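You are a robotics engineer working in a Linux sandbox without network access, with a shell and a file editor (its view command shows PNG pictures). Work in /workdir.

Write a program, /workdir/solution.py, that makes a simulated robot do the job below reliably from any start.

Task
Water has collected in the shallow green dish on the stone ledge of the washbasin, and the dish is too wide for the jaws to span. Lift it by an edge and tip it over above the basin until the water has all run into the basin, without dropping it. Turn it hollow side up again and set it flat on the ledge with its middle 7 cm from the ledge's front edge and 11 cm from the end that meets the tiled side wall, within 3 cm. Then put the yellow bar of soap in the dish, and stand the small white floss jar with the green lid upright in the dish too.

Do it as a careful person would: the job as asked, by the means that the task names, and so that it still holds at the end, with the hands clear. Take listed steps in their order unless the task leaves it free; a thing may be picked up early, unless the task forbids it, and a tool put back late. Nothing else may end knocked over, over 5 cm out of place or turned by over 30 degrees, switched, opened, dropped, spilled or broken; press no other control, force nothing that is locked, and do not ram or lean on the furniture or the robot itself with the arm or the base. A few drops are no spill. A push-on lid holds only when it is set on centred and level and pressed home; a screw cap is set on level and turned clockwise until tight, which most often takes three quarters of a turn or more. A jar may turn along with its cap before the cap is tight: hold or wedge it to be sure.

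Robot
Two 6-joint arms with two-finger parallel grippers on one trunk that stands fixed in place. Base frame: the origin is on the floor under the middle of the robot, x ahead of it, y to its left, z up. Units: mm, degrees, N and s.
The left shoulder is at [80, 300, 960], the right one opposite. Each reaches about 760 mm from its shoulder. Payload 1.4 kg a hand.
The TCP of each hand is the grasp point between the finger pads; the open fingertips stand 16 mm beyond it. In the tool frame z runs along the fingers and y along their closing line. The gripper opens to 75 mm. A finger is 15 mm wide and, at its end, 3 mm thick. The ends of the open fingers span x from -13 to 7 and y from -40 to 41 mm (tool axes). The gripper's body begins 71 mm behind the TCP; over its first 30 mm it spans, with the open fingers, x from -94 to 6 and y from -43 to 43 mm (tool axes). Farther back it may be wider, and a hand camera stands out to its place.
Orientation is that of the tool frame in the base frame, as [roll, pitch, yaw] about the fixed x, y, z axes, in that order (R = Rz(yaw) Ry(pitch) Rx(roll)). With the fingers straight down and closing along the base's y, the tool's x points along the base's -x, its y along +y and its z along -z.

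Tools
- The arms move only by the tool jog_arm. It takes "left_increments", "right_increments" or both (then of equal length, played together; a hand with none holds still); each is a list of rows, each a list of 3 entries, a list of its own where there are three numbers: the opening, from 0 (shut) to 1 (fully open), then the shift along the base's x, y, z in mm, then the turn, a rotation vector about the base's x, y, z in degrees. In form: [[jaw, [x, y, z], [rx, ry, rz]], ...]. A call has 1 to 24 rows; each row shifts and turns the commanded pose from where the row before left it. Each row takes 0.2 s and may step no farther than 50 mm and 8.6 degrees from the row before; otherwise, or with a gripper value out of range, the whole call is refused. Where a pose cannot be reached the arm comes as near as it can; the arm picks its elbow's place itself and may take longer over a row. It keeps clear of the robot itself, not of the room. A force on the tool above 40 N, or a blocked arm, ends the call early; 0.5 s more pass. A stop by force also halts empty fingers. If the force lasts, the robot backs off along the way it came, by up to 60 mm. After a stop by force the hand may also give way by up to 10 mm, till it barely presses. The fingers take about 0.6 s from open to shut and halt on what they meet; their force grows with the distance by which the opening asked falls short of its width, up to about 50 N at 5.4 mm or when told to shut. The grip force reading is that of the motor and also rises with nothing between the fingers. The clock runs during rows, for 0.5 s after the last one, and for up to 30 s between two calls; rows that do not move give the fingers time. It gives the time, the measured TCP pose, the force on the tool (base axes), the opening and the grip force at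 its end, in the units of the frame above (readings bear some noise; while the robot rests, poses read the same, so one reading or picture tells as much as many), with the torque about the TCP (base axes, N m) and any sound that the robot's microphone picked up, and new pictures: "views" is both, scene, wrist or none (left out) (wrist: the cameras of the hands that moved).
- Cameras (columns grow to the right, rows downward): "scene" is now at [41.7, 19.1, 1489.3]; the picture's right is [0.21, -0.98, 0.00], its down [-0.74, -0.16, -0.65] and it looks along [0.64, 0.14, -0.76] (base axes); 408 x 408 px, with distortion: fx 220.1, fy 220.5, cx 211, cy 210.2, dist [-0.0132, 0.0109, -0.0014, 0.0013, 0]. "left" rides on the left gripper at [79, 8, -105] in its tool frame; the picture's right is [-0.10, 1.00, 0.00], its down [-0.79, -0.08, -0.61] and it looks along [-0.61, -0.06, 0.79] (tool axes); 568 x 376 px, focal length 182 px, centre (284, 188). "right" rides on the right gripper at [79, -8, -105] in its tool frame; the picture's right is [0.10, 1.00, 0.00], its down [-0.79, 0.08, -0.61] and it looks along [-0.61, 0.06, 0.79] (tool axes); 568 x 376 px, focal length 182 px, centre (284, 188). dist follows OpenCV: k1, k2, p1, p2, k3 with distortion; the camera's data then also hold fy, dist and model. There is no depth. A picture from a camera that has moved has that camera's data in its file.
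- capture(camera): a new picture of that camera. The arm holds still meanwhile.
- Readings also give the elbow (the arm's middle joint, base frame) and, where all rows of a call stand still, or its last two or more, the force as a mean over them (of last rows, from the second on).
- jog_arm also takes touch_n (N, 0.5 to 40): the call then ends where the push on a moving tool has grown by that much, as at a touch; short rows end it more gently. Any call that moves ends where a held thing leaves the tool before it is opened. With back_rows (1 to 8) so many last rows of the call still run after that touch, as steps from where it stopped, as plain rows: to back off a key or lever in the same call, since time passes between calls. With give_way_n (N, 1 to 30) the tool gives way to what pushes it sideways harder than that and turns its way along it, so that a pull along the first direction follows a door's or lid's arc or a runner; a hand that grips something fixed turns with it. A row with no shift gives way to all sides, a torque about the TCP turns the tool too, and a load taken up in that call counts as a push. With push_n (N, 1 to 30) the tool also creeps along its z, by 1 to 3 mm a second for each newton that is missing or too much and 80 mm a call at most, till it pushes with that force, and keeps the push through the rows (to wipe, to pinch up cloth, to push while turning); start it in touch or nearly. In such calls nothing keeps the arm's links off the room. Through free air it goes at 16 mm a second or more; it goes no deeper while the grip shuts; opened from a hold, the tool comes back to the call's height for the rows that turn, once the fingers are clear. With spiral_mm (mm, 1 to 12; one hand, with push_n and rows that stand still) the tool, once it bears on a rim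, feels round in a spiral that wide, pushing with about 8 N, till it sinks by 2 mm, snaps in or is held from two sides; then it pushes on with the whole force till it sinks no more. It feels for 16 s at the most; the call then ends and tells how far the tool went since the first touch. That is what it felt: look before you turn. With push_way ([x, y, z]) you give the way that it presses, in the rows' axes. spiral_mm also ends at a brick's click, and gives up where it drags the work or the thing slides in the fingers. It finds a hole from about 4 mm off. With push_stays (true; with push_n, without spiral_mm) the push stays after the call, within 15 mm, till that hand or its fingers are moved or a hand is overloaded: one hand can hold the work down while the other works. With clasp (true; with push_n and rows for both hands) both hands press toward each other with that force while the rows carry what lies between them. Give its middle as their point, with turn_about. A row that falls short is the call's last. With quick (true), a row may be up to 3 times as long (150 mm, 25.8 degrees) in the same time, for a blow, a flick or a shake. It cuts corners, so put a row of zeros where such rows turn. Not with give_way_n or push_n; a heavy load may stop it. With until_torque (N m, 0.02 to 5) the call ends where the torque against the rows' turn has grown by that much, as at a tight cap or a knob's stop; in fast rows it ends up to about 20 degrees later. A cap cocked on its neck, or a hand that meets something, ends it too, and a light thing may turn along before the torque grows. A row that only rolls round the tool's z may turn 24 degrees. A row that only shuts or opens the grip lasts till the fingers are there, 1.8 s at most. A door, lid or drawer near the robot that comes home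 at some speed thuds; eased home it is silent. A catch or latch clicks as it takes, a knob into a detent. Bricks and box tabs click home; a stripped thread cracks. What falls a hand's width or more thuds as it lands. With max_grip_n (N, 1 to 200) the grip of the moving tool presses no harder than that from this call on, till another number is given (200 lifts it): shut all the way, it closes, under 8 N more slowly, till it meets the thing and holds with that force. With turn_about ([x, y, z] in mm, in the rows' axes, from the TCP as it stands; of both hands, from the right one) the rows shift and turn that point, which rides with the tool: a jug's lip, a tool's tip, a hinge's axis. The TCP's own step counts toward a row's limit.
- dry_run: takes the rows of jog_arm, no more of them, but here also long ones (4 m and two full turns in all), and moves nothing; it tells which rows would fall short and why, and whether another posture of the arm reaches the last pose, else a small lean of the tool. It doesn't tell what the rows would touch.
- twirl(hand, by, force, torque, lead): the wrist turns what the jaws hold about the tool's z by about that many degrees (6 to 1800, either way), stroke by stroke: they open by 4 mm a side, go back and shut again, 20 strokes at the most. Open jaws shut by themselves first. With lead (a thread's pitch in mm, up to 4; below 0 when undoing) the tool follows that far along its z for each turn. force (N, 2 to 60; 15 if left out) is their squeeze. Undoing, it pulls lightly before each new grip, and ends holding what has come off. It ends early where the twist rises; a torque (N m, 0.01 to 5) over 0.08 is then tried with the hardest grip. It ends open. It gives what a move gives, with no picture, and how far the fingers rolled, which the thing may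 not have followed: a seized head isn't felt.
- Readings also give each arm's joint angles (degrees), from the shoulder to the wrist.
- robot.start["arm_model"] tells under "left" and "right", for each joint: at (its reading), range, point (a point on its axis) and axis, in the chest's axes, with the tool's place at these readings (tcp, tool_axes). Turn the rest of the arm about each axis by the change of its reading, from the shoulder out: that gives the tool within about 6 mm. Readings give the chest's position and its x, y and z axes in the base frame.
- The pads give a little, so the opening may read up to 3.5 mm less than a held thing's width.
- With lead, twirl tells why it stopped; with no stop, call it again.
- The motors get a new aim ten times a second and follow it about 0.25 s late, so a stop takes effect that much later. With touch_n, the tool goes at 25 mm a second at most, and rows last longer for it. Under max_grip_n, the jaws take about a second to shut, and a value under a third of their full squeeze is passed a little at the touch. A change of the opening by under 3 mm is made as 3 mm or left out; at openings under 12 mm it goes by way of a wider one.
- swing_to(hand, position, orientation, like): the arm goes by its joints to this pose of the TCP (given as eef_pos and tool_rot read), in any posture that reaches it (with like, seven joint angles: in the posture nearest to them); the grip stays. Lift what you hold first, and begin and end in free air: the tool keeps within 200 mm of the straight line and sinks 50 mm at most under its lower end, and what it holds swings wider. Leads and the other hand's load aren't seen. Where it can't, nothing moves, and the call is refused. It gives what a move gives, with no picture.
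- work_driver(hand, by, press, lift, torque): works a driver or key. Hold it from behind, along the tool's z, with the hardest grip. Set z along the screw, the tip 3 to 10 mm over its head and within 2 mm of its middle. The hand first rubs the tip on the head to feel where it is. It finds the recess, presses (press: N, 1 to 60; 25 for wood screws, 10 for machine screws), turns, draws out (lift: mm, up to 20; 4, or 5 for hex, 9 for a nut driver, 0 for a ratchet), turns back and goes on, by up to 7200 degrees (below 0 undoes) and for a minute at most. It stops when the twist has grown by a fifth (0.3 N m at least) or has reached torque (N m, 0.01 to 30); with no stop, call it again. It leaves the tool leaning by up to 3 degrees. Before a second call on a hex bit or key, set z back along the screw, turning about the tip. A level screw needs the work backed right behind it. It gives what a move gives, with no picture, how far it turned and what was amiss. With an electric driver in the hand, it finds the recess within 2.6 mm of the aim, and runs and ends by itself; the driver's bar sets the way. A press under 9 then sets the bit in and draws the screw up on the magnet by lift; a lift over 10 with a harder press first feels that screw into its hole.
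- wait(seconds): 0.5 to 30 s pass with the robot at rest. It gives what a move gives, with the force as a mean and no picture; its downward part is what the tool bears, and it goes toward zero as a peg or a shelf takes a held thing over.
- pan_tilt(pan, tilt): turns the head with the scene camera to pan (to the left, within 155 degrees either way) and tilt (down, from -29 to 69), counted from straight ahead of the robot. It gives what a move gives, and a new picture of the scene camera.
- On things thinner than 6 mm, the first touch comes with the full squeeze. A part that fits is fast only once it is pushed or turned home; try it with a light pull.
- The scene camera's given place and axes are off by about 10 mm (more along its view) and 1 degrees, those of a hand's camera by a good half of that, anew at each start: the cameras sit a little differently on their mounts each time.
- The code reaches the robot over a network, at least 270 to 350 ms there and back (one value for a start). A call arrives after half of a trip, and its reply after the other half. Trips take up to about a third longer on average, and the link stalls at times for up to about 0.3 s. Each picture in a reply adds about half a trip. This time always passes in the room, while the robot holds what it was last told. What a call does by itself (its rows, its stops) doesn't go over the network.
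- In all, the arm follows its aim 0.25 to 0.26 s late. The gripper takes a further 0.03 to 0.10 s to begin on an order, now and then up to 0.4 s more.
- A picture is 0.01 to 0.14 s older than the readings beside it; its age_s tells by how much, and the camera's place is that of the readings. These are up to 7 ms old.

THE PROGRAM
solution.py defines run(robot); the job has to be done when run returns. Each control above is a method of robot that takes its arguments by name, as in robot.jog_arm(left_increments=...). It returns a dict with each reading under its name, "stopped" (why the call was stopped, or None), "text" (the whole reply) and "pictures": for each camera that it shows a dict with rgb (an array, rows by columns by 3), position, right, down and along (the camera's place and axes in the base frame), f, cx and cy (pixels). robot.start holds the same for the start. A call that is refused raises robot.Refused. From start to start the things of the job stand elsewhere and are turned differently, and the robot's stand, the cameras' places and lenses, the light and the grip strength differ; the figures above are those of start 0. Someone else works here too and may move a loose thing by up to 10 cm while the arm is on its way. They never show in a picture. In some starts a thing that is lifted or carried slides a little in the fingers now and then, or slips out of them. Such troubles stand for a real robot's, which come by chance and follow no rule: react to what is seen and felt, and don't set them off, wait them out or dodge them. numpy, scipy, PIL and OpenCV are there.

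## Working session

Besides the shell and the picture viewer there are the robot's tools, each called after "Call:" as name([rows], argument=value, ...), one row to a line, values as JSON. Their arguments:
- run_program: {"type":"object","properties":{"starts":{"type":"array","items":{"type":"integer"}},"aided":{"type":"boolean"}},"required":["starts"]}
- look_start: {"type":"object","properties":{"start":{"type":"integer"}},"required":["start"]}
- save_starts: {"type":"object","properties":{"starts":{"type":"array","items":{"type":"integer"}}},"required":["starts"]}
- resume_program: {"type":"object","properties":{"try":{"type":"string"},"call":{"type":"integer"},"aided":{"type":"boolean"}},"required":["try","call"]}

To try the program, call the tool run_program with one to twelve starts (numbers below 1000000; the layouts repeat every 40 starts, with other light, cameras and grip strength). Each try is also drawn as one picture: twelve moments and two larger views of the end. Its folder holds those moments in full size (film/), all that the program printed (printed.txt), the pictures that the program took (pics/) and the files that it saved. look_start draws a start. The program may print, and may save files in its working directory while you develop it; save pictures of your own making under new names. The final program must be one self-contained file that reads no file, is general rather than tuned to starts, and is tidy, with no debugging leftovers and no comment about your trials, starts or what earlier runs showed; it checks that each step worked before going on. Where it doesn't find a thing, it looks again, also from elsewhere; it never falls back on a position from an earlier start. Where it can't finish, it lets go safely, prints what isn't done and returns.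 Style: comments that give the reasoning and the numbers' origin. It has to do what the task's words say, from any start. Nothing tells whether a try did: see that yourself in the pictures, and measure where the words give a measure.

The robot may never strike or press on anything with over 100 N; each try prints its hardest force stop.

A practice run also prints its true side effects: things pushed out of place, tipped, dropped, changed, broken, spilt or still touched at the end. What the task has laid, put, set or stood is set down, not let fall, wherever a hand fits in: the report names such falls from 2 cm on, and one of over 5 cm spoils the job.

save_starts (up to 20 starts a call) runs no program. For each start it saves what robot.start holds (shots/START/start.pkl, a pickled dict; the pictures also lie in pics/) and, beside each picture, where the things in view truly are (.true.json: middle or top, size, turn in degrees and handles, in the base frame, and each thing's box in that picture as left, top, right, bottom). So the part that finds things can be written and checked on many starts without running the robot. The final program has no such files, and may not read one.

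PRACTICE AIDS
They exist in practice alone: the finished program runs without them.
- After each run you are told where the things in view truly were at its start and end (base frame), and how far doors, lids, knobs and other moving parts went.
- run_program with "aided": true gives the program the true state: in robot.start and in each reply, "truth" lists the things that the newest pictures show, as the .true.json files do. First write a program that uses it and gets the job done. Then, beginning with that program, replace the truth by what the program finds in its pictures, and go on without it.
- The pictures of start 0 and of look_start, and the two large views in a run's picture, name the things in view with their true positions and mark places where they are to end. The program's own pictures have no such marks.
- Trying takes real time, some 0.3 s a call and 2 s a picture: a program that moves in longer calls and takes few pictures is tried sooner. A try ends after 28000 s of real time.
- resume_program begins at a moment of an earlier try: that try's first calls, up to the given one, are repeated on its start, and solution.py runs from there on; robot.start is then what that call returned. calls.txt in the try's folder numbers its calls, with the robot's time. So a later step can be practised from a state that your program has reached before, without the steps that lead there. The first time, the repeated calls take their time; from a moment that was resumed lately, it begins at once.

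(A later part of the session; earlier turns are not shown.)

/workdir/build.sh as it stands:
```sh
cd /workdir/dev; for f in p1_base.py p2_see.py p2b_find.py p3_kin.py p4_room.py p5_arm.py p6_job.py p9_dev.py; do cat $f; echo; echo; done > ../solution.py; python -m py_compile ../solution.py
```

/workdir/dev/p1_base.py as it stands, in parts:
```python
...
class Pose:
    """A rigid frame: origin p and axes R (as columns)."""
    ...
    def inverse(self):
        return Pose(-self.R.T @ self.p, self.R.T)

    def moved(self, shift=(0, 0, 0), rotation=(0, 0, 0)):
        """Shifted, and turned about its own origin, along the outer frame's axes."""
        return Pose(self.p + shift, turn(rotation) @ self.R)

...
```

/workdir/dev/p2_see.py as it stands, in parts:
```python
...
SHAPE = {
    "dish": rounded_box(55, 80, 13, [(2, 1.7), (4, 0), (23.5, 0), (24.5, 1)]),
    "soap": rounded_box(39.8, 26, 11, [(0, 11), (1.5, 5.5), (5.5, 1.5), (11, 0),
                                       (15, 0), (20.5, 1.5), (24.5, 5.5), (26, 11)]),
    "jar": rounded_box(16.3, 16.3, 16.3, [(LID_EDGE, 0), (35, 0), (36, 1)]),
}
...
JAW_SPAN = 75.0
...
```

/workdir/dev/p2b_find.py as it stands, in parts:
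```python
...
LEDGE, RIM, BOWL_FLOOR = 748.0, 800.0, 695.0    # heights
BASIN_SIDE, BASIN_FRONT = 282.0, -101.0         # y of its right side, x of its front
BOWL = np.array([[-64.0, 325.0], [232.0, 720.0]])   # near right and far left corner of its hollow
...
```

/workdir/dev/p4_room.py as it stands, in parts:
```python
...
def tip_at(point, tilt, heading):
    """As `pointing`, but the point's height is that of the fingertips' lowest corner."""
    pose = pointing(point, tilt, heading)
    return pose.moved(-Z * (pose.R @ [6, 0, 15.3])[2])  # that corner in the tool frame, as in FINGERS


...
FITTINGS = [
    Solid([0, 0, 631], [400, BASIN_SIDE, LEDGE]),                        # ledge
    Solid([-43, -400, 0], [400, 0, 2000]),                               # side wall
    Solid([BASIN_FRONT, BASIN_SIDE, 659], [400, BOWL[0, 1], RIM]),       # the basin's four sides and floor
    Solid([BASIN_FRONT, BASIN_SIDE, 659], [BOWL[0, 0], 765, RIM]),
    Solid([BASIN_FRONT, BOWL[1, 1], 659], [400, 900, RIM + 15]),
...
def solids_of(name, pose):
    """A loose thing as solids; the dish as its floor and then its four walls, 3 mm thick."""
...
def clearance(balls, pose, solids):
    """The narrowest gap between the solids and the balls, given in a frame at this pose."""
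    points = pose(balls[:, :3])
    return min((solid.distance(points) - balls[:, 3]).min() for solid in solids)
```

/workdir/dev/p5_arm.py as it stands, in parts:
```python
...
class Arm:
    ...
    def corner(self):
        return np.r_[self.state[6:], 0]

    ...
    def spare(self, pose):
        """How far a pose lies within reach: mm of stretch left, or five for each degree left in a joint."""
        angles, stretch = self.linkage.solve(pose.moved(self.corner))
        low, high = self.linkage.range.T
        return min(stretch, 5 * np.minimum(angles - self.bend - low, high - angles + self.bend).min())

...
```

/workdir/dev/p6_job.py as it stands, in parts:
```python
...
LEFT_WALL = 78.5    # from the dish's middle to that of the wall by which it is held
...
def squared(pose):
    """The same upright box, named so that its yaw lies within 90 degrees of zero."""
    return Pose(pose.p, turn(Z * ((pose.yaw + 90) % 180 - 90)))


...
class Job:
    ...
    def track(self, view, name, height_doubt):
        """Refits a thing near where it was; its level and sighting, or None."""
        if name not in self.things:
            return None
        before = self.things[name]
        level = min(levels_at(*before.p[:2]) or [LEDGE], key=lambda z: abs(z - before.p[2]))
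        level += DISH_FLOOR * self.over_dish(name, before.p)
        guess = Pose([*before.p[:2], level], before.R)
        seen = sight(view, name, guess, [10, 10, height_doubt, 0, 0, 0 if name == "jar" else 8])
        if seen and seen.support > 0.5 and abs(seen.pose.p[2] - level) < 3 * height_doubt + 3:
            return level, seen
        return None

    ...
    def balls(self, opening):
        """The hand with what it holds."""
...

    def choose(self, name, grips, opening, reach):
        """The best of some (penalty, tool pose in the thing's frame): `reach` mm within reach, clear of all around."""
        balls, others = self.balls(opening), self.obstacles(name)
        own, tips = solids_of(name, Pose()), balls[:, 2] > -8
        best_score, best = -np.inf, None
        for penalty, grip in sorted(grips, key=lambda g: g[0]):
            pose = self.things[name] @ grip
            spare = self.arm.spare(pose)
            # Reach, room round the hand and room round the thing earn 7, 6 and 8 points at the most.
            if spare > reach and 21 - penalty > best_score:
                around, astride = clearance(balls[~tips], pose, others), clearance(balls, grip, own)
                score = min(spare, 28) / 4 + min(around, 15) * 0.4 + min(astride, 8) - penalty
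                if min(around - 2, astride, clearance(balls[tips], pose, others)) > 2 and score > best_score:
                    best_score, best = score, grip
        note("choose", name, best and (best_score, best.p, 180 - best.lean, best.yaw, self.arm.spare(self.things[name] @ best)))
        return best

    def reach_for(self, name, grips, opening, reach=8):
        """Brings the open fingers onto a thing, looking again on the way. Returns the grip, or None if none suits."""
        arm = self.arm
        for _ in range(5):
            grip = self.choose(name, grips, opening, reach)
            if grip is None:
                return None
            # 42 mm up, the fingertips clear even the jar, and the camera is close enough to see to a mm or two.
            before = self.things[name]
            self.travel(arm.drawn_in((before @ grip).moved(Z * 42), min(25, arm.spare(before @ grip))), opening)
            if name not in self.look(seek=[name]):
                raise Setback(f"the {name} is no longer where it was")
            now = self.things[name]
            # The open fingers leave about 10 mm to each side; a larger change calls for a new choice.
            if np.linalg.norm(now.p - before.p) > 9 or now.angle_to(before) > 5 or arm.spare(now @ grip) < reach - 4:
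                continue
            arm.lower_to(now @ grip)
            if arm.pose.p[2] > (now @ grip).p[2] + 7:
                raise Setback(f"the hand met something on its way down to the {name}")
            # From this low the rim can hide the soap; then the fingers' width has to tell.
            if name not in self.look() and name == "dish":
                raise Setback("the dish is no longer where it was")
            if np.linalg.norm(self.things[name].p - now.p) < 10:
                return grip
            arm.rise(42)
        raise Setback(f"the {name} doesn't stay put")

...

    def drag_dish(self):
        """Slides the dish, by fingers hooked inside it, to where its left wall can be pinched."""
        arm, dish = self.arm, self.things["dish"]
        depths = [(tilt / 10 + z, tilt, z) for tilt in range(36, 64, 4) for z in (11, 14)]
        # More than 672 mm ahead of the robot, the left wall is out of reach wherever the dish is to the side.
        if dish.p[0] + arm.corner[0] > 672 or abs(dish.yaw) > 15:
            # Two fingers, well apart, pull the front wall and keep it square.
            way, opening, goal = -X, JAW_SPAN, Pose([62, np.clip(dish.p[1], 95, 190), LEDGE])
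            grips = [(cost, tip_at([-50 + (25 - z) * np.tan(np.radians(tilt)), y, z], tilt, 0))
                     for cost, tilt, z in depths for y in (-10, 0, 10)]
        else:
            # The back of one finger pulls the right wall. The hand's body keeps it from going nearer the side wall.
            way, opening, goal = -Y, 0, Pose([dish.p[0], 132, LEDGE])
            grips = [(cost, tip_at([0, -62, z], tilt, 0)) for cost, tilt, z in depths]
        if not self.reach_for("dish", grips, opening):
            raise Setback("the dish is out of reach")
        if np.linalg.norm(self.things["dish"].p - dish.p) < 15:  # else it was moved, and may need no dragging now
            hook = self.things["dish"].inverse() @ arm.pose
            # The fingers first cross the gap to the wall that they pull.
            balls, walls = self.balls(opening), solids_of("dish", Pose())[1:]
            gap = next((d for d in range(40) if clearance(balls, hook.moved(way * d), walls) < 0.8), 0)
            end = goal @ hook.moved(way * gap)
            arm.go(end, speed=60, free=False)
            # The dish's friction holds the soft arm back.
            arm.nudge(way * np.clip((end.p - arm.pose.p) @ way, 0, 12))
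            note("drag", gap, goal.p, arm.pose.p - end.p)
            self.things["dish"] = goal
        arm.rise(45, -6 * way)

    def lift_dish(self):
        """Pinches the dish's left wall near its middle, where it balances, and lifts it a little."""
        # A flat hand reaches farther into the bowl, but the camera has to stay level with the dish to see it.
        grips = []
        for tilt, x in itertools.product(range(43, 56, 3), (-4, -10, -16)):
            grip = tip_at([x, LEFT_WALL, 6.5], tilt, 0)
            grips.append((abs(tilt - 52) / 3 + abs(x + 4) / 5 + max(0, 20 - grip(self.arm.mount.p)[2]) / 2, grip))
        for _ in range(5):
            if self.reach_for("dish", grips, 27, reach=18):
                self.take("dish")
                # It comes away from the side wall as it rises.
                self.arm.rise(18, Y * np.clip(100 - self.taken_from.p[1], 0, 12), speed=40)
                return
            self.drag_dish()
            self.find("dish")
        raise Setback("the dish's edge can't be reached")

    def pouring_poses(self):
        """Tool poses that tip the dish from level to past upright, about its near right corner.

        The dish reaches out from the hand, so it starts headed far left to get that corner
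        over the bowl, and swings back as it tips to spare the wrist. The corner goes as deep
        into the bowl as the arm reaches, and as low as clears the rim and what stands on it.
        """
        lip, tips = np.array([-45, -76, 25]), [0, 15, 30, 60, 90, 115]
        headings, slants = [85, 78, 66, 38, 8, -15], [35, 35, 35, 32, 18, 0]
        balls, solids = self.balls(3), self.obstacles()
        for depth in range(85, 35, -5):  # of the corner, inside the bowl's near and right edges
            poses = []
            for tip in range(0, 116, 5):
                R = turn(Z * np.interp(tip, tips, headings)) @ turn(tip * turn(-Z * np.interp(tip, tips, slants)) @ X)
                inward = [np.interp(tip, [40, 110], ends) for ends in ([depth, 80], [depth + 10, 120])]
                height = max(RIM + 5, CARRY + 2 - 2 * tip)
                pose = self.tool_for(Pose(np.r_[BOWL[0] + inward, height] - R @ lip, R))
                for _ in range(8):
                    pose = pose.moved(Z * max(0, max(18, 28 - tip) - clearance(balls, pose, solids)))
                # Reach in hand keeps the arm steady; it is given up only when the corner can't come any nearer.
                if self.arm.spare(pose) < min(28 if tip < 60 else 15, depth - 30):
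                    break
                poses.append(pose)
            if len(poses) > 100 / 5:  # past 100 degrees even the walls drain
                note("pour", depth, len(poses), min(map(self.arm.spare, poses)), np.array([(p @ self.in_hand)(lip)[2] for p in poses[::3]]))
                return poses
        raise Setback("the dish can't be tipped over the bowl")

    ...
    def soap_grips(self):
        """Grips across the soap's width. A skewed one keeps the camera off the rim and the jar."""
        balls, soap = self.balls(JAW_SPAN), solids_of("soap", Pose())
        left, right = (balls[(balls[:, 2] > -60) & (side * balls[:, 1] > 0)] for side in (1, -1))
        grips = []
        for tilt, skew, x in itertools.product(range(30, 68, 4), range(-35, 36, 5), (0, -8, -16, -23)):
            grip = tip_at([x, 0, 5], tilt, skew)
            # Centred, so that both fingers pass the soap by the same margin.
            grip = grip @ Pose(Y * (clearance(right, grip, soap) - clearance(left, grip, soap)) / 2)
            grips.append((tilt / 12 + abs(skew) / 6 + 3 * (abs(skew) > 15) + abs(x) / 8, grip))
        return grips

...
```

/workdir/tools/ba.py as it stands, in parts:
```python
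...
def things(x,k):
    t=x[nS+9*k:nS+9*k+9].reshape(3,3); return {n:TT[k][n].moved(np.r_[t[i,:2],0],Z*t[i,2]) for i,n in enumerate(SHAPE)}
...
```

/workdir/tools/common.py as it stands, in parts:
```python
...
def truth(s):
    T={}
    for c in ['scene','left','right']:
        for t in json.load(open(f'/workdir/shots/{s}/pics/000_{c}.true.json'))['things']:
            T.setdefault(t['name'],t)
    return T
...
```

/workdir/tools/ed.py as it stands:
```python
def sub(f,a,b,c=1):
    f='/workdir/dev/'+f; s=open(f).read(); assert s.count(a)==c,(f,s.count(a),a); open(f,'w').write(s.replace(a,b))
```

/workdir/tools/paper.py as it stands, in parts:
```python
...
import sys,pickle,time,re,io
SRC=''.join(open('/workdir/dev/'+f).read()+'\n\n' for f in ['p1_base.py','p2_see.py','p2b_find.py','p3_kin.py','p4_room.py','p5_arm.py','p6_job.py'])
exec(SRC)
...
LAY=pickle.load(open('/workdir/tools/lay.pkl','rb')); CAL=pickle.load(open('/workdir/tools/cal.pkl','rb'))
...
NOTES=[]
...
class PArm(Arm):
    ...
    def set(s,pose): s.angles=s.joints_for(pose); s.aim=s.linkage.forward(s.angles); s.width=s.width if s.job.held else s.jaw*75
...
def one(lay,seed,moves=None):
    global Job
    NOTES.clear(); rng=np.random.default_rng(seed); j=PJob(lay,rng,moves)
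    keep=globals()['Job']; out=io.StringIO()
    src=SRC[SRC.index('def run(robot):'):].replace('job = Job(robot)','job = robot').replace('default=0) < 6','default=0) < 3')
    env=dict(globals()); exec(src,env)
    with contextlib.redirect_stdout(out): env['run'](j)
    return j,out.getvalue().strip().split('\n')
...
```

```bash
cd /workdir/tools; cp -r ../dev /workdir/tools/dev_022; python - <<'P'
from ed import sub
f='p6_job.py'
sub(f,'''    def choose(self, name, grips, opening, reach):
        """The best of some (penalty, tool pose in the thing's frame): `reach` mm within reach, clear of all around."""
''','''    def choose(self, name, place, grips, opening, reach):
        """For a thing at a place, the best of some (penalty, tool pose in the thing's frame)
        that is `reach` mm within reach and clear of all around; None if there is none."""
''')
sub(f,"            pose = self.things[name] @ grip\n","            pose = place @ grip\n")
sub(f,"self.arm.spare(self.things[name] @ best)))","self.arm.spare(place @ best)))")
sub(f,'''            grip = self.choose(name, grips, opening, reach)
            if grip is None:
                return None
            # 42 mm up, the fingertips clear even the jar, and the camera is close enough to see to a mm or two.
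            before = self.things[name]
''','''            before = self.things[name]
            grip = self.choose(name, before, grips, opening, reach)
            if grip is None:
                return None
            # 42 mm up, the fingertips clear even the jar, and the camera is close enough to see to a mm or two.
''')
sub(f,'''    def drag_dish(self):
        """Slides the dish, by fingers hooked inside it, to where its left wall can be pinched."""
        arm, dish = self.arm, self.things["dish"]
        depths = [(tilt / 10 + z, tilt, z) for tilt in range(36, 64, 4) for z in (11, 14)]
        # More than 672 mm ahead of the robot, the left wall is out of reach wherever the dish is to the side.
        if dish.p[0] + arm.corner[0] > 672 or abs(dish.yaw) > 15:
            # Two fingers, well apart, pull the front wall and keep it square.
            way, opening, goal = -X, JAW_SPAN, Pose([62, np.clip(dish.p[1], 95, 190), LEDGE])
            grips = [(cost, tip_at([-50 + (25 - z) * np.tan(np.radians(tilt)), y, z], tilt, 0))
                     for cost, tilt, z in depths for y in (-10, 0, 10)]
        else:
            # The back of one finger pulls the right wall. The hand's body keeps it from going nearer the side wall.
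            way, opening, goal = -Y, 0, Pose([dish.p[0], 132, LEDGE])
            grips = [(cost, tip_at([0, -62, z], tilt, 0)) for cost, tilt, z in depths]
''','''    def dish_grips(self):
        """Pinches of the left wall near its middle, where the dish balances."""
        grips = []
        for tilt, x in itertools.product(range(43, 56, 3), (-4, -10, -16)):
            grip = tip_at([x, LEFT_WALL, 6.5], tilt, 0)
            # A flat hand reaches farther into the bowl, but the camera has to stay level with the dish to see it.
            grips.append((abs(tilt - 52) / 3 + abs(x + 4) / 5 + max(0, 20 - grip(self.arm.mount.p)[2]) / 2, grip))
        return grips

    def drag_dish(self):
        """Slides the dish, by fingers hooked inside it, toward where its left wall can be pinched."""
        arm, dish = self.arm, self.things["dish"]
        depths = [(tilt / 10 + z, tilt, z) for tilt in range(36, 68, 4) for z in (11, 14)]
        # The hand's body keeps the dish from going nearer the side wall, and the ledge's edge from coming nearer.
        aside, forward = Pose([dish.p[0], 132, LEDGE]), Pose([62, np.clip(dish.p[1], 95, 190), LEDGE])
        # A drag may fall 10 to 25 mm short. It goes sideways if that is enough, or if little is to be won forward.
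        short = aside.moved(Y * 10)
        if (abs(dish.yaw) < 15 and dish.p[1] > short.p[1]
                and (dish.p[0] < forward.p[0] + 25 or self.choose("dish", short, self.dish_grips(), 27, 22))):
            # The back of one finger pulls the right wall.
            way, opening, goal = -Y, 0, aside
            grips = [(cost, tip_at([0, -62, z], tilt, 0)) for cost, tilt, z in depths]
        else:
            # Two fingers, well apart, pull the front wall and keep it square.
            way, opening, goal = -X, JAW_SPAN, forward
            grips = [(cost, tip_at([-50 + (25 - z) * np.tan(np.radians(tilt)), y, z], tilt, 0))
                     for cost, tilt, z in depths for y in (-10, 0, 10)]
''')
sub(f,'''        """Pinches the dish's left wall near its middle, where it balances, and lifts it a little."""
        # A flat hand reaches farther into the bowl, but the camera has to stay level with the dish to see it.
        grips = []
        for tilt, x in itertools.product(range(43, 56, 3), (-4, -10, -16)):
            grip = tip_at([x, LEFT_WALL, 6.5], tilt, 0)
            grips.append((abs(tilt - 52) / 3 + abs(x + 4) / 5 + max(0, 20 - grip(self.arm.mount.p)[2]) / 2, grip))
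        for _ in range(5):
            if self.reach_for("dish", grips, 27, reach=18):
''','''        """Pinches the dish's left wall and lifts it a little."""
        # Some reach in hand keeps the water calm; where dragging doesn't win it, less has to do.
        for reach in (18, 18, 18, 14, 8):
            if self.reach_for("dish", self.dish_grips(), 27, reach):
''')
sub(f,"for ends in ([depth, 80], [depth + 10, 120])]","for ends in ([depth, depth + 20], [depth + 10, 120])]")
sub(f,"itertools.product(range(30, 68, 4), range(-35, 36, 5), (0, -8, -16, -23))","itertools.product(range(30, 76, 4), range(-35, 36, 5), (0, -8, -16, -23))")
sub(f,'''            grips.append((tilt / 12 + abs(skew) / 6 + 3 * (abs(skew) > 15) + abs(x) / 8, grip))
''','''            # Flatter than 66 degrees, the fingers barely clear the dish's front wall; that is for a far bar only.
            grips.append((tilt / 12 + max(0, tilt - 66) / 2 + abs(skew) / 6 + 3 * (abs(skew) > 15) + abs(x) / 8, grip))
''')
P
export OMP_NUM_THREADS=1 OPENBLAS_NUM_THREADS=1; (python paper.py '[9,29,22]' 'range(24)' > pa.txt 2>&1 &  python paper.py '[19,35,11]' 'range(24)' > pb.txt 2>&1; wait); cat > show.sh <<'S'
cat pa.txt pb.txt | tr -s ' \n' ' ' | sed -E 's/ ([0-9]+) ([0-9]+d|seed)/\n\1 \2/g' | cut -c1-${1:-600}
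S
sh show.sh
```

```text
9 seed 0 cx+12 0d1s ["the soap can't be reached"] Not done 0d1s 0d1s 0d1s 0d1s 0d1s 0d1s 0d1s 0d1s 0d1s 0d1s 0d1s 0d1s 0d1s 0d1s 0d1s 0d1s 0d1s 0d1s 0d1s seed 20 cx+8 0d1s ["the soap can't be reached"] Not done 0d1s 0d1s 0d1s
29 1d0s 1d0s 1d0s 1d0s 1d0s 1d0s 1d0s 2d0s 1d0s 1d0s 1d0s 1d0s 1d0s 2d0s 1d0s 1d0s 1d0s 1d0s 1d0s 1d0s 1d0s 1d0s 1d0s 1d0s
22 0d0s 0d0s 0d0s 0d0s 0d0s 0d0s 0d0s 0d0s 0d0s 0d0s 0d0s 0d0s 0d0s 0d0s 0d0s 0d0s 0d0s 0d0s 0d0s 0d0s 0d0s 0d0s 0d0s 0d0s
19 0d1s 1d1s 1d1s 1d1s 0d1s 1d1s 0d1s 1d1s 0d1s 0d1s 0d1s 0d1s 1d1s 0d1s 1d1s 1d1s 1d1s 0d1s 0d0s 0d1s 1d1s 0d1s 0d1s 1d1s
35 2d0s 2d0s 2d1s 2d1s seed 4 cx+7 2d0s [] Not done 2d0s 1d0s 2d0s 1d0s 2d0s 2d0s 1d0s 2d0s 2d0s 2d0s 2d0s 2d0s 2d0s 2d0s 2d0s 2d0s 2d0s 2d0s 2d0s
11 1d1s 1d0s seed 2 cx+8 2d1s ['the dish is out of reach'] Done. 1d0s 1d0s 1d1s 1d0s 1d0s 1d0s 1d0s seed 10 cx+13 3d0s ['the dish is out of reach'] Not done 1d0s 1d0s seed 13 cx+5 3d0s ['the dish is out of reach'] Not done 1d0s 1d0s 1d0s 2d1s 1d1s 1d1s 1d0s 1d0s seed 22 cx+10 3d0s ['the dish is out of reach'] Not done seed 23 cx+5 3d0s ['the dish is out of reach'] Not done 
```

```bash
cd /workdir/tools; export OMP_NUM_THREADS=1; for a in "[9] [0]" "[35] [4]" "[11] [13]"; do echo "== $a"; python paper.py $a v | grep -v -E '^(off|down|grip|travel)' | cut -c1-170 | awk 'NR<=60' | grep -v '^$' | tail -n +4 | head -34; done
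```

```text
== [9] [0]
choose dish (16.7 [-4.  78.5 20.6] 52.0 -0.0 99.9)
look [ 40.1 182.6 811.1] (dish [ 46.6 101.9 747.5] -0.2) (jar [-18.6 317.  799.9] -0.0) (soap [159.5 311.8 799.4] -12.1)
look [ 42.9 180.3 769.3] (dish [ 45.  102.9 747.7] 0.3) (jar [-19.  314.7 799.9] -0.0) (soap [161.8 306.8 801.2] -10.8)
pour 85 24 30.6 [889.  863.5 847.6 826.9 805.  805.  805.  805. ]
pour 85 24 30.6 [889.  863.5 847.6 826.9 805.  805.  805.  805. ]
tipped 115.0
pour 85 24 30.6 [889.  863.5 847.6 826.9 805.  805.  805.  805. ]
look [-28.5 147.6 906.5] (dish [ 65.  111.7 747.1] -1.5) (jar [-18.2 316.4 800.1] -0.0) (soap [163.8 307.7 800.1] -10.2)
STEP putting the soap in the dish
look [-28.8 270.9 925.3] (dish [ 69.  109.  747.6] -1.0) (jar [-19.  316.7 800.1] -0.0) (soap [162.6 311.4 800. ] -13.0)
choose soap None
SETBACK putting the soap in the dish the soap can't be reached
look [-29.6 149.2 905.2] (dish [ 69.7 112.6 748.3] -0.5) (jar [-16.8 317.4 799.9] -0.0) (soap [160.3 309.8 799.5] -11.1)
STEP putting the soap in the dish
look [-28.6 270.2 923.3] (dish [ 67.6 110.2 747.8] 0.0) (jar [-17.5 316.2 799.6] -0.0) (soap [158.  310.9 800.2] -11.5)
choose soap None
SETBACK putting the soap in the dish the soap can't be reached
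look [-30.3 150.5 904.6] (dish [ 69.6 108.4 748.3] -2.1) (jar [-17.5 317.3 800.5] -0.0) (soap [162.4 310.  800.2] -10.7)
STEP putting the soap in the dish
look [-28.9 269.  925.2] (dish [ 66.7 110.6 747.8] 0.4) (jar [-17.  317.4 799.5] -0.0) (soap [160.  307.6 800.5] -10.4)
choose soap (-7.6 [-20.   -5.3  15.9] 70.0 30.0 15.8)
look [136.4 306.3 858.2] (dish [ 67.7 110.9 748. ] -0.9) (jar [-21.5 316.1 799.9] -0.0) (soap [162.9 310.8 800.3] -10.0)
look [142.3 309.  816.9] (dish [ 65.5 110.  748.3] 0.7) (jar [-19.2 315.7 800.4] -0.0) (soap [158.8 307.4 799.7] -11.0)
swing 3.7 16.7
look [142.3 296.3 858.2] (dish [ 68.1 108.9 748. ] 0.4) (jar [-15.4 318.2 800.5] -0.0) (soap [160.7 299.1 800.8] 15.8)
choose soap (8.7 [-23.    0.   16.7] 66.0 -0.0 12.3)
look [137.7 292.3 860.9] (dish [ 66.6 108.8 748.9] -0.4) (jar [-20.  317.8 799.6] -0.0) (soap [157.6 296.3 799.7] 15.0)
look [135.4 290.3 816.9] (dish [ 66.1 111.4 747.6] -0.3) (jar [-15.1 315.9 800. ] -0.0) (soap [156.8 294.5 799.6] 16.1)
spot [ 5. 24.  3.] -0.0 3.5
look [ 46.3 136.  844.3] (dish [ 68.9 110.1 748.1] -1.8) (jar [-17.9 313.7 798.7] -0.0)
spot [ 5. 24.  3.] -0.0 3.5
9 
   seed 0 cx+12 0d1s ["the soap can't be reached"] Not done
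  
== [35] [4]
choose dish None
choose dish None
choose dish (3.2 [-32.1 -10.   25.1] 52.0 -0.0 28.2)
look [ 77.9 166.4 816.7] (dish [110.6 174.  747.7] -2.0) (jar [-78.7 343.  800.5] -0.0) (soap [ 72.1 305.6 799.1] -0.8)
look [ 78.2 165.1 773.6] (dish [112.3 174.8 748. ] 0.2) (jar [-77.9 345.2 799. ] -0.0) (soap [ 71.1 305.2 800.4] -0.1)
drag 8 [ 62.  174.5 748. ] [-0.3 -0.4  1.1]
look [-35.4 150.3 904.7] (dish [ 65.3 175.2 748.5] -1.1) (jar [-82.6 346.6 800. ] -0.0) (soap [ 70.2 306.5 799.8] 0.6)
choose dish None
choose dish (5.6 [  0.  -62.   26.2] 44.0 -0.0 31.8)
look [ 61.8 114.1 817.9] (dish [ 64.9 174.2 748.7] 0.5) (jar [-81.1 346.2 800.5] -0.0) (soap [ 69.8 306.4 800.6] -0.5)
look [ 65.4 112.2 775.9] (dish [ 69.8 174.7 748.3] 1.1) (jar [-80.9 344.9 799.3] -0.0) (soap [ 68.3 304.4 800.6] 0.8)
drag 9 [ 65.3 132.  748. ] [ 1.  -0.   0.3]
look [-35.4 148.6 906.7] (dish [ 70.3 142.2 748.3] -3.2) (jar [-80.8 344.9 799.7] -0.0) (soap [ 73.8 305.9 799.1] 1.1)
choose dish (13.5 [-4.  78.5 20.2] 55.0 -0.0 20.2)
look [ 69.7 220.5 812.9] (dish [ 69.8 142.1 747.3] -1.8) (jar [-82.8 346.1 799.7] -0.0) (soap [ 69.3 304.8 799.4] -2.6)
look [ 68.3 220.6 768.5] (dish [ 70.3 141.9 749.6] -2.8) (jar [-75.6 343.6 800.5] -0.0) (soap [ 67.4 302.7 799.8] -0.3)
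pour 70 24 32.2 [889.  866.9 855.6 838.6 809.9 805.  805.  805. ]
pour 70 24 32.2 [889.  866.9 855.6 838.6 809.9 805.  805.  805. ]
tipped 115.0
pour 70 24 32.2 [889.  866.9 855.6 838.6 809.9 805.  805.  805. ]
look [-35.6 150.1 903.2] (dish [ 70.8 108.  748.1] 3.8) (jar [-75.9 346.3 800.2] -0.0) (soap [ 69.3 303.4 799.7] -1.5)
STEP putting the soap in the dish
look [-62.5 268.7 924.5] (dish [ 73.  108.  747.3] 1.1) (jar [-79.  344.1 800. ] -0.0) (soap [ 70.7 306.1 799.9] 0.6)
choose soap (8.7 [-22.4  -2.2  18.2] 58.0 15.0 25.0)
look [ 43.  305.2 859.6] (dish [ 72.4 111.  748.3] 1.0) (jar [-80.9 348.1 799.7] -0.0) (soap [ 72.2 302.9 799.7] 0.7)
look [ 49.8 300.4 818.9] (dish [ 70.1 109.2 747.2] 1.3) (jar [-77.9 343.1 800. ] -0.0) (soap [ 71.4 303.7 799.7] 1.1)
spot [ 5. 24.  3.] -0.0 6.6
look [ 50.4 134.2 824.4] (dish [ 75.2 108.2 748.2] 1.8) (jar [-79.5 344.6 800.2] -0.0)
spot [ 5. 24.  3.] -0.0 6.6
look [-35.2 150.9 905.6] (dish [ 66.3 109.9 747.5] 3.7) (jar [-81.2 346.6 799.6] -0.0) (soap [ 83.8 132.9 752. ] -0.1)
STEP putting the soap in the dish
look [-35.4 151.  904. ] (dish [ 71.3 110.1 747.9] 3.7) (jar [-80.7 344.6 800. ] -0.0) (soap [ 82.4 132.8 750.8] 0.7)
look [-36.6 149.3 904.3] (dish [ 68.1 109.  747.7] 0.3) (jar [-79.6 346.9 800.1] -0.0) (soap [ 82.1 131.9 751.2] -1.1)
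STEP standing the jar in the dish
== [11] [13]
choose dish None
choose dish None
SETBACK pouring the water out the dish is out of reach
look [-35.4 149.2 902.5] (dish [164.5 140.6 748.5] -0.8) (jar [-84.5 303.3 800.1] -0.0) (soap [ 67.9 304.5 799.3] -0.3)
STEP pouring the water out
choose dish None
choose dish None
SETBACK pouring the water out the dish is out of reach
look [-36.9 149.5 905.1] (dish [158.7 138.5 748.5] -0.9) (jar [-85.7 301.9 800.6] -0.0) (soap [ 72.5 302.7 799.6] -0.4)
STEP pouring the water out
choose dish None
choose dish (-5.3 [-33.7 -10.   27.5] 56.0 -0.0 8.7)
look [122.4 128.2 818.9] (dish [161.4 140.7 748.6] 0.6) (jar [-84.1 304.8 800.1] -0.0) (soap [ 70.5 303.7 799.9] -0.0)
look [127.9 130.3 776.9] (dish [157.1 141.1 747.9] -0.0) (jar [-82.3 302.5 799.9] -0.0) (soap [ 73.5 306.  800. ] 0.8)
drag 19 [ 62.  138.5 748. ] [ 0.  -0.9  0. ]
look [-37.  146.7 908. ] (dish [ 73.7 139.7 748.7] -2.9) (jar [-84.5 304.8 800. ] -0.0) (soap [ 69.  304.1 799.4] 1.1)
choose dish (12.6 [-10.   78.5  20.2] 55.0 -0.0 24.1)
look [ 65.4 220.7 811.1] (dish [ 71.8 139.5 747.2] 0.4) (jar [-82.8 302.  799.6] -0.0) (soap [ 69.4 305.1 800.1] 0.5)
look [ 61.2 217.9 768.5] (dish [ 75.7 141.5 749. ] 0.1) (jar [-83.9 300.5 800. ] -0.0) (soap [ 73.2 307.7 800.7] 1.3)
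pour 75 24 30.0 [889.  866.8 853.6 835.1 805.  805.  805.  805. ]
pour 75 24 30.0 [889.  866.8 853.6 835.1 805.  805.  805.  805. ]
tipped 115.0
pour 75 24 30.0 [889.  866.8 853.6 835.1 805.  805.  805.  805. ]
11 
   seed 13 cx+5 3d0s ['the dish is out of reach'] Not done
  
```

```bash
cd /workdir/tools; python - <<'P'
from ed import sub
f='p6_job.py'
sub(f,'''            # Reach, room round the hand and room round the thing earn 7, 6 and 8 points at the most.
            if spare > reach and 21 - penalty > best_score:
                around, astride = clearance(balls[~tips], pose, others), clearance(balls, grip, own)
                score = min(spare, 28) / 4 + min(around, 15) * 0.4 + min(astride, 8) - penalty
''','''            # Reach, room round the hand and room round the thing earn 7, 6 and 8 points at the most.
            # The last 10 mm of reach cost dearly, since the hand can hardly be corrected there.
            score = np.interp(spare, [4, 10, 28], [-4, 2.5, 7]) - penalty
            if spare > reach and score + 14 > best_score:
                around, astride = clearance(balls[~tips], pose, others), clearance(balls, grip, own)
                score += min(around, 15) * 0.4 + min(astride, 8)
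''')
sub(f,"def reach_for(self, name, grips, opening, reach=8):","def reach_for(self, name, grips, opening, reach=4):")
sub(f,"or arm.spare(now @ grip) < reach - 4:","or arm.spare(now @ grip) < 0.8 * reach:")
sub(f,'''            grips = [(cost, tip_at([-50 + (25 - z) * np.tan(np.radians(tilt)), y, z], tilt, 0))
                     for cost, tilt, z in depths for y in (-10, 0, 10)]
''','''            grips = [(cost + abs(y) / 10, tip_at([x + (25 - z) * np.tan(np.radians(tilt)), y, z], tilt, 0))
                     for cost, tilt, z in depths for x in (-50, -55) for y in (-20, -10, 0, 10)]
''')
sub(f,"        for tilt, skew, x in itertools.product(range(30, 76, 4), range(-35, 36, 5), (0, -8, -16, -23)):\n",
"        # 33 degrees is the most at which the open fingers still pass the bar.\n        for tilt, skew, x in itertools.product(range(30, 76, 4), (-33, *range(-30, 31, 5), 33), (0, -8, -16, -23)):\n")
P
sed -i "s/'default=0) < 3'/'default=0) < 4'/" paper.py
export OMP_NUM_THREADS=1 OPENBLAS_NUM_THREADS=1; (python paper.py '[9]' 'range(60)' > pa.txt 2>&1 &  python paper.py '[11,19]' 'range(30)' > pb.txt 2>&1; wait); sh show.sh 900
```

```text
9 0d1s 0d1s 0d1s 0d1s 0d1s 0d1s 0d1s 0d1s 0d1s 0d1s 0d1s 0d1s 0d1s 0d1s 0d1s 0d1s 0d1s 0d1s 0d1s 0d1s 0d1s 0d1s 0d1s 0d1s 0d1s 0d1s 0d1s 0d1s 0d1s 0d1s 0d1s 0d1s 0d1s 0d1s 0d1s 0d1s 0d1s 0d1s 0d1s 0d1s 0d1s 0d1s 0d1s 0d1s 0d1s 0d1s 0d1s 0d1s 0d1s 0d1s 0d1s 0d1s 0d1s 0d1s 0d1s 0d1s 0d1s 0d1s 0d1s 0d1s
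11 2d1s 1d0s 1d0s 1d0s 1d0s 1d1s 1d0s 1d0s 1d0s 1d0s 1d0s 1d0s 1d0s 2d0s 1d0s 1d0s 1d0s 2d1s 1d1s 1d0s 1d0s 1d0s 1d0s 1d1s 1d0s 2d0s 2d0s 1d0s 1d0s 1d0s
19 0d1s 1d1s 1d1s 1d1s 0d1s 1d1s 0d1s 1d1s 0d1s 0d1s 0d1s 0d1s 1d1s 0d1s 1d1s 1d1s 1d1s 0d1s 0d0s 0d1s 1d1s 0d1s 0d1s 1d1s 0d1s 1d1s 0d1s 0d1s 1d1s 1d1s 
```

```bash
cd /workdir/tools; cat > t_move.py <<'P'
from paper import *
import paper
def valid(j,n,p,cross):
    x,y=p.p[:2]
    if n=='dish':
        if not (50<x<225 and 82<y<200): return None
        z=LEDGE
    else:
        m=8
        rim=(BASIN_SIDE+m<y<BOWL[0,1]-m and BASIN_FRONT+m<x<230) or (BASIN_FRONT+m<x<BOWL[0,0]-m and BASIN_SIDE+m<y<700)
        ledge=10<x<240 and 30<y<BASIN_SIDE-(28 if n=='soap' else 18)
        if not (ledge if cross else rim): return None
        z=LEDGE if cross else RIM
    p=Pose([x,y,z],p.R); b=np.c_[p(SHAPE[n]),np.zeros(len(SHAPE[n]))]
    for o,q in j.truth.items():
        if o!=n and o!=j.held and (clearance(b,Pose(),solids_of(o,q))<3 or (o=='dish' and np.all(np.abs(q.inverse()(p.p)[:2])<[55,80]))): return None
    if cross and clearance(b,Pose(Z*1),FITTINGS)<0.5: return None
    return p
name,cross,turnsd=sys.argv[1],int(sys.argv[2]),float(sys.argv[3]); seeds=eval(sys.argv[4]); bad=0;tot=0
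for seed in seeds:
    rng=np.random.default_rng(seed+5000); k=int(rng.integers(40)); info=[]
    def mv(j):
        for _ in range(400):
            d=rng.uniform(30,100); t=rng.uniform(0,6.283)
            p=valid(j,name,j.truth[name].moved([d*np.cos(t),d*np.sin(t),0],Z*rng.normal(0,turnsd)),cross)
            if p: j.truth[name]=squared(p); info.append((p.p[:2].round().astype(int).tolist(),round(squared(p).yaw))); return
    j,out=one(LAY[k],seed,{2:mv})
    if not info: continue
    tot+=1
    if len(sys.argv)>5: print('\n'.join(NOTES))
    if out[-1]!='Done.':
        bad+=1; print(name,'seed',seed,'lay',k,'cx',int(j.arm.corner[0]),int(j.arm.corner[1]),*info[0],'jar' if name=='soap' else 'soap',j.truth['jar' if name=='soap' else 'soap'].p[:2].round(),sorted(set(o.split(': ')[-1] for o in out[:-1])),flush=True)
print(name,cross,turnsd,'bad',bad,'of',tot)
P
export OMP_NUM_THREADS=1 OPENBLAS_NUM_THREADS=1; (python t_move.py dish 0 5 'range(45)' > pa.txt 2>&1 && python t_move.py jar 0 0 'range(30)' >> pa.txt 2>&1 &  python t_move.py soap 0 5 'range(70)' > pb.txt 2>&1; wait); cat pa.txt pb.txt | cut -c1-200
```

```text
dish seed 27 lay 25 cx 575 -277 [211, 167] -2 soap [-23. 309.] ['the dish is out of reach']
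dish seed 40 lay 14 cx 565 -232 [199, 169] -4 soap [ 70. 305.] ['the dish is out of reach']
dish 0 5.0 bad 2 of 45
jar 0 0.0 bad 0 of 30
soap seed 2 lay 28 cx 552 -224 [165, 302] -24 jar [-43. 309.] ["the soap can't be reached"]
soap seed 7 lay 21 cx 568 -228 [86, 312] -29 jar [-82. 399.] ["the soap can't be reached"]
soap seed 39 lay 38 cx 557 -225 [205, 316] 3 jar [-11. 298.] ["the soap can't be reached"]
soap seed 45 lay 2 cx 555 -275 [206, 294] 9 jar [ -9. 314.] ["the soap can't be reached"]
soap seed 53 lay 9 cx 563 -277 [224, 304] -12 jar [-18. 316.] ["the soap can't be reached"]
soap seed 56 lay 24 cx 564 -281 [198, 310] 5 jar [-14. 303.] ["the soap can't be reached"]
soap seed 61 lay 8 cx 573 -225 [166, 309] 0 jar [-43. 299.] ["the soap can't be reached"]
soap 0 5.0 bad 7 of 70
```

```bash
cd /workdir/tools; export OMP_NUM_THREADS=1 OPENBLAS_NUM_THREADS=1; (python t_move.py jar 1 0 'range(40)' > pa.txt 2>&1 &  python t_move.py soap 1 5 'range(30)' > pb.txt 2>&1; wait); cat pa.txt pb.txt | cut -c1-170
```

```text
jar seed 4 lay 0 cx 553 -281 [16, 263] 0 soap [ 74. 130.] ["the jar can't be reached"]
jar seed 9 lay 15 cx 571 -227 [16, 259] 0 soap [ 79. 140.] ["the jar can't be reached"]
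jar seed 12 lay 10 cx 555 -326 [38, 263] 0 soap [ 74. 132.] ["the jar can't be reached"]
jar seed 33 lay 39 cx 563 -226 [28, 261] 0 soap [ 72. 134.] ["the jar can't be reached"]
jar seed 34 lay 0 cx 570 -275 [13, 261] 0 soap [ 67. 127.] ['a pose is out of reach', "the jar can't be reached"]
jar 1 0.0 bad 5 of 23
soap seed 2 lay 28 cx 552 -224 [81, 245] -11 jar [-43. 309.] ["the soap can't be reached"]
soap seed 3 lay 10 cx 559 -330 [78, 230] -8 jar [-53. 298.] ["the soap can't be reached"]
soap seed 4 lay 0 cx 553 -281 [113, 250] 5 jar [-70. 306.] ["the soap can't be reached"]
soap seed 5 lay 32 cx 568 -274 [58, 232] 12 jar [-67. 295.] ["the dish's edge can't be reached"]
soap seed 6 lay 10 cx 552 -328 [45, 247] 2 jar [-53. 298.] ["the soap can't be reached"]
soap seed 10 lay 10 cx 550 -325 [53, 240] 3 jar [-53. 298.] ["the soap can't be reached"]
soap seed 11 lay 3 cx 570 -273 [110, 248] -8 jar [-48. 309.] ["the soap can't be reached"]
soap seed 12 lay 10 cx 555 -326 [131, 251] 2 jar [-53. 298.] ["the soap can't be reached"]
soap seed 13 lay 10 cx 566 -325 [62, 230] 11 jar [-53. 298.] ["the soap can't be reached"]
soap seed 15 lay 37 cx 556 -276 [78, 251] -6 jar [-82. 299.] ["the soap can't be reached"]
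soap seed 16 lay 27 cx 550 -276 [36, 243] -6 jar [-48. 315.] ["the soap can't be reached"]
soap seed 17 lay 2 cx 541 -280 [193, 254] 2 jar [ -9. 314.] ["the soap can't be reached"]
soap seed 18 lay 19 cx 563 -226 [165, 233] 1 jar [-76. 355.] ["the soap can't be reached"]
soap seed 19 lay 13 cx 567 -273 [70, 212] 1 jar [-86. 377.] ["the dish's edge can't be reached"]
soap seed 20 lay 20 cx 557 -281 [99, 249] 3 jar [-74. 324.] ["the soap can't be reached"]
soap seed 21 lay 14 cx 563 -224 [21, 246] -10 jar [-73. 360.] ["the soap can't be reached"]
soap seed 22 lay 5 cx 552 -276 [31, 226] -10 jar [-77. 387.] ["the soap can't be reached"]
soap seed 24 lay 1 cx 610 -278 [89, 224] 8 jar [-50. 309.] ["the soap can't be reached"]
soap seed 25 lay 36 cx 573 -271 [50, 231] -5 jar [-75. 358.] ["the dish's edge can't be reached"]
soap seed 26 lay 0 cx 537 -276 [35, 244] 11 jar [-70. 306.] ["the soap can't be reached"]
soap seed 27 lay 25 cx 575 -277 [25, 222] 10 jar [-87. 410.] ["the dish's edge can't be reached"]
soap seed 28 lay 28 cx 557 -227 [144, 238] -16 jar [-43. 309.] ["the soap can't be reached"]
soap seed 29 lay 20 cx 552 -272 [81, 236] 7 jar [-74. 324.] ["the soap can't be reached"]
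soap 1 5.0 bad 23 of 25
```

```bash
cd /workdir; sh build.sh; cd tools; export OMP_NUM_THREADS=1 OPENBLAS_NUM_THREADS=1; nohup sh -c "python paper.py 'range(40)' 'range(10,30)' > pc.txt 2>&1" >/dev/null 2>&1 &
sleep 1; echo started
```

```text
started
```

Call:
run_program(starts=[249,435,289,329,469,475,451,459])

```text
start 249: the program ran to its end; ended at 197 s after 97 calls; force stops 0; side effects: none; picture: runs/023_start249/film.png
truly, at the start (base frame, mm): laundry tablet dish middle [607.0, -177.0, 760.0], turned 90.0 degrees; wash basin middle [713.0, 243.0, 615.0], turned 0.0 degrees; vanity ledge top [750.0, -140.0, 748.0], turned 0.0 degrees; laundry soap bar middle [721.0, 29.0, 813.0], turned -11.0 degrees; floss jar middle [542.0, 36.0, 818.0], turned -36.0 degrees; toothbrush middle [802.0, 365.0, 809.0], turned 92.0 degrees; basin tap lever middle [826.0, 243.0, 898.0], turned to -0.0 degrees (shut 0.0, open 28.0); toothbrush middle [822.0, 385.0, 809.0], turned 86.0 degrees; teal hand towel middle [698.0, 603.0, 766.0], its own corners [[543.0, 515.0, 747.0], [558.0, 515.0, 762.0], [561.0, 489.0, 754.0], [543.0, 521.0, 781.0]], 28% lying open
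truly, at the end (base frame, mm): laundry tablet dish middle [635.0, -169.0, 760.0], turned 90.0 degrees; wash basin middle [713.0, 243.0, 615.0], turned 0.0 degrees; vanity ledge top [750.0, -140.0, 748.0], turned 0.0 degrees; laundry soap bar middle [641.0, -140.0, 765.0], turned -4.0 degrees; floss jar middle [633.0, -205.0, 770.0], turned -51.0 degrees
truly, parts that move: basin tap lever turns from 0 (shut) to 28 (open) degrees: -0 at the start, -0 to -0 on the way, -0 at the end; hand wash pump slides from 0 (shut) to 13 (open) mm: -0 at the start, -0 to -0 on the way, -0 at the end
Done.

start 435: the program ran to its end; ended at 243 s after 114 calls; force stops 0; side effects: none; picture: runs/023_start435/film.png
truly, at the start (base frame, mm): laundry tablet dish middle [723.0, -107.0, 760.0], turned 90.0 degrees; wash basin middle [763.0, 243.0, 615.0], turned 0.0 degrees; vanity ledge top [800.0, -140.0, 748.0], turned 0.0 degrees; laundry soap bar middle [680.0, 25.0, 813.0], turned 0.0 degrees; floss jar middle [530.0, 65.0, 818.0], turned 138.0 degrees
truly, at the end (base frame, mm): laundry tablet dish middle [685.0, -170.0, 760.0], turned 90.0 degrees; wash basin middle [763.0, 243.0, 615.0], turned 0.0 degrees; vanity ledge top [800.0, -140.0, 748.0], turned 0.0 degrees; laundry soap bar middle [693.0, -147.0, 765.0], turned -3.0 degrees; floss jar middle [667.0, -207.0, 770.0], turned 112.0 degrees
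truly, parts that move: hand wash pump slides from 0 (shut) to 13 (open) mm: -0 at the start, -0 to -0 on the way, -0 at the end; basin tap lever turns from 0 (shut) to 28 (open) degrees: -0 at the start, -0 to -0 on the way, -0 at the end
Done.

start 289: the program ran to its end; ended at 193 s after 93 calls; force stops 0; side effects: none; picture: runs/023_start289/film.png
truly, at the start (base frame, mm): laundry tablet dish middle [607.0, -177.0, 760.0], turned 90.0 degrees; wash basin middle [713.0, 243.0, 615.0], turned 0.0 degrees; vanity ledge top [750.0, -140.0, 748.0], turned 0.0 degrees; laundry soap bar middle [721.0, 29.0, 813.0], turned -11.0 degrees; floss jar middle [542.0, 36.0, 818.0], turned -36.0 degrees; toothbrush middle [802.0, 365.0, 809.0], turned 92.0 degrees; basin tap lever middle [826.0, 243.0, 898.0], turned to -0.0 degrees (shut 0.0, open 28.0); toothbrush middle [822.0, 385.0, 809.0], turned 86.0 degrees; teal hand towel middle [698.0, 603.0, 766.0], its own corners [[543.0, 515.0, 747.0], [558.0, 515.0, 762.0], [561.0, 489.0, 754.0], [543.0, 521.0, 781.0]], 28% lying open
truly, at the end (base frame, mm): laundry tablet dish middle [631.0, -171.0, 760.0], turned 90.0 degrees; wash basin middle [713.0, 243.0, 615.0], turned 0.0 degrees; vanity ledge top [750.0, -140.0, 748.0], turned 0.0 degrees; laundry soap bar middle [640.0, -148.0, 765.0], turned -8.0 degrees; floss jar middle [616.0, -207.0, 770.0], turned -50.0 degrees
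truly, parts that move: basin tap lever turns from 0 (shut) to 28 (open) degrees: -0 at the start, -0 to -0 on the way, -0 at the end; hand wash pump slides from 0 (shut) to 13 (open) mm: -0 at the start, -0 to -0 on the way, -0 at the end
Done.

start 329: the program ran to its end; ended at 213 s after 107 calls; force stops 0; side effects: none; picture: runs/023_start329/film.png
truly, at the start (base frame, mm): laundry tablet dish middle [607.0, -177.0, 760.0], turned 90.0 degrees; wash basin middle [713.0, 243.0, 615.0], turned 0.0 degrees; vanity ledge top [750.0, -140.0, 748.0], turned 0.0 degrees; laundry soap bar middle [721.0, 29.0, 813.0], turned -11.0 degrees; floss jar middle [542.0, 36.0, 818.0], turned -36.0 degrees; toothbrush middle [802.0, 365.0, 809.0], turned 92.0 degrees; basin tap lever middle [826.0, 243.0, 898.0], turned to -0.0 degrees (shut 0.0, open 28.0); toothbrush middle [822.0, 385.0, 809.0], turned 86.0 degrees; teal hand towel middle [698.0, 603.0, 766.0], its own corners [[543.0, 515.0, 747.0], [558.0, 515.0, 762.0], [561.0, 489.0, 754.0], [543.0, 521.0, 781.0]], 28% lying open
truly, at the end (base frame, mm): laundry tablet dish middle [636.0, -171.0, 760.0], turned 89.0 degrees; wash basin middle [713.0, 243.0, 615.0], turned 0.0 degrees; vanity ledge top [750.0, -140.0, 748.0], turned 0.0 degrees; laundry soap bar middle [646.0, -144.0, 765.0], turned -5.0 degrees; floss jar middle [638.0, -206.0, 770.0], turned -51.0 degrees
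truly, parts that move: basin tap lever turns from 0 (shut) to 28 (open) degrees: -0 at the start, -0 to -0 on the way, -0 at the end; hand wash pump slides from 0 (shut) to 13 (open) mm: -0 at the start, -0 to -0 on the way, -0 at the end
Done.

start 469: the program ran to its end; ended at 195 s after 94 calls; force stops 0; side effects: none; picture: runs/023_start469/film.png
truly, at the start (base frame, mm): laundry tablet dish middle [713.0, -139.0, 760.0], turned 90.0 degrees; wash basin middle [763.0, 193.0, 615.0], turned 0.0 degrees; vanity ledge top [800.0, -190.0, 748.0], turned 0.0 degrees; laundry soap bar middle [680.0, -25.0, 813.0], turned 0.0 degrees; floss jar middle [547.0, -21.0, 818.0], turned -14.0 degrees; teal hand towel middle [748.0, 553.0, 766.0], its own corners [[593.0, 465.0, 747.0], [608.0, 465.0, 762.0], [611.0, 439.0, 754.0], [593.0, 471.0, 781.0]], 28% lying open
truly, at the end (base frame, mm): laundry tablet dish middle [684.0, -221.0, 760.0], turned 89.0 degrees; wash basin middle [763.0, 193.0, 615.0], turned 0.0 degrees; vanity ledge top [800.0, -190.0, 748.0], turned 0.0 degrees; laundry soap bar middle [684.0, -201.0, 765.0], turned -3.0 degrees; floss jar middle [670.0, -263.0, 770.0], turned -29.0 degrees
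truly, parts that move: hand wash pump slides from 0 (shut) to 13 (open) mm: -0 at the start, -0 to -0 on the way, -0 at the end; basin tap lever turns from 0 (shut) to 28 (open) degrees: -0 at the start, -0 to -0 on the way, -0 at the end
Done.

start 475: the program ran to its end; ended at 224 s after 108 calls; force stops 0; side effects: none; picture: runs/023_start475/film.png
truly, at the start (base frame, mm): laundry tablet dish middle [723.0, -107.0, 760.0], turned 90.0 degrees; wash basin middle [763.0, 243.0, 615.0], turned 0.0 degrees; vanity ledge top [800.0, -140.0, 748.0], turned 0.0 degrees; laundry soap bar middle [680.0, 25.0, 813.0], turned 0.0 degrees; floss jar middle [530.0, 65.0, 818.0], turned 138.0 degrees
truly, at the end (base frame, mm): laundry tablet dish middle [688.0, -172.0, 760.0], turned 89.0 degrees; wash basin middle [763.0, 243.0, 615.0], turned 0.0 degrees; vanity ledge top [800.0, -140.0, 748.0], turned 0.0 degrees; laundry soap bar middle [695.0, -146.0, 765.0], turned -3.0 degrees; floss jar middle [672.0, -209.0, 770.0], turned 123.0 degrees
truly, parts that move: hand wash pump slides from 0 (shut) to 13 (open) mm: -0 at the start, -0 to -0 on the way, -0 at the end; basin tap lever turns from 0 (shut) to 28 (open) degrees: -0 at the start, -0 to -0 on the way, -0 at the end
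Done.

start 451: the program ran to its end; ended at 205 s after 98 calls; force stops 0; side effects: none; picture: runs/023_start451/film.png
truly, at the start (base frame, mm): laundry tablet dish middle [770.0, -139.0, 760.0], turned 90.0 degrees; wash basin middle [763.0, 243.0, 615.0], turned 0.0 degrees; vanity ledge top [800.0, -140.0, 748.0], turned 0.0 degrees; laundry soap bar middle [680.0, 25.0, 813.0], turned 0.0 degrees; floss jar middle [526.0, 22.0, 818.0], turned -75.0 degrees
truly, at the end (base frame, mm): laundry tablet dish middle [690.0, -169.0, 760.0], turned 89.0 degrees; wash basin middle [763.0, 243.0, 615.0], turned 0.0 degrees; vanity ledge top [800.0, -140.0, 748.0], turned 0.0 degrees; laundry soap bar middle [697.0, -146.0, 765.0], turned -6.0 degrees; floss jar middle [670.0, -207.0, 770.0], turned -92.0 degrees
truly, parts that move: hand wash pump slides from 0 (shut) to 13 (open) mm: -0 at the start, -0 to -0 on the way, -0 at the end; basin tap lever turns from 0 (shut) to 28 (open) degrees: -0 at the start, -0 to -0 on the way, -0 at the end
Done.

start 459: the program ran to its end; ended at 188 s after 95 calls; force stops 0; side effects: none; picture: runs/023_start459/film.png
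truly, at the start (base frame, mm): laundry tablet dish middle [706.0, -145.0, 760.0], turned 90.0 degrees; wash basin middle [713.0, 293.0, 615.0], turned 0.0 degrees; vanity ledge top [750.0, -90.0, 748.0], turned 0.0 degrees; laundry soap bar middle [689.0, 77.0, 813.0], turned 176.0 degrees; floss jar middle [484.0, 125.0, 818.0], turned -104.0 degrees; basin tap lever middle [826.0, 293.0, 898.0], turned to -0.0 degrees (shut 0.0, open 28.0); toothbrush middle [802.0, 415.0, 809.0], turned 92.0 degrees
truly, at the end (base frame, mm): laundry tablet dish middle [640.0, -117.0, 760.0], turned 89.0 degrees; wash basin middle [713.0, 293.0, 615.0], turned 0.0 degrees; vanity ledge top [750.0, -90.0, 748.0], turned 0.0 degrees; laundry soap bar middle [649.0, -92.0, 765.0], turned 173.0 degrees; floss jar middle [623.0, -152.0, 770.0], turned -121.0 degrees
truly, parts that move: basin tap lever turns from 0 (shut) to 28 (open) degrees: -0 at the start, -0 to -0 on the way, -0 at the end; hand wash pump slides from 0 (shut) to 13 (open) mm: -0 at the start, -0 to -0 on the way, -0 at the end
Done.
```

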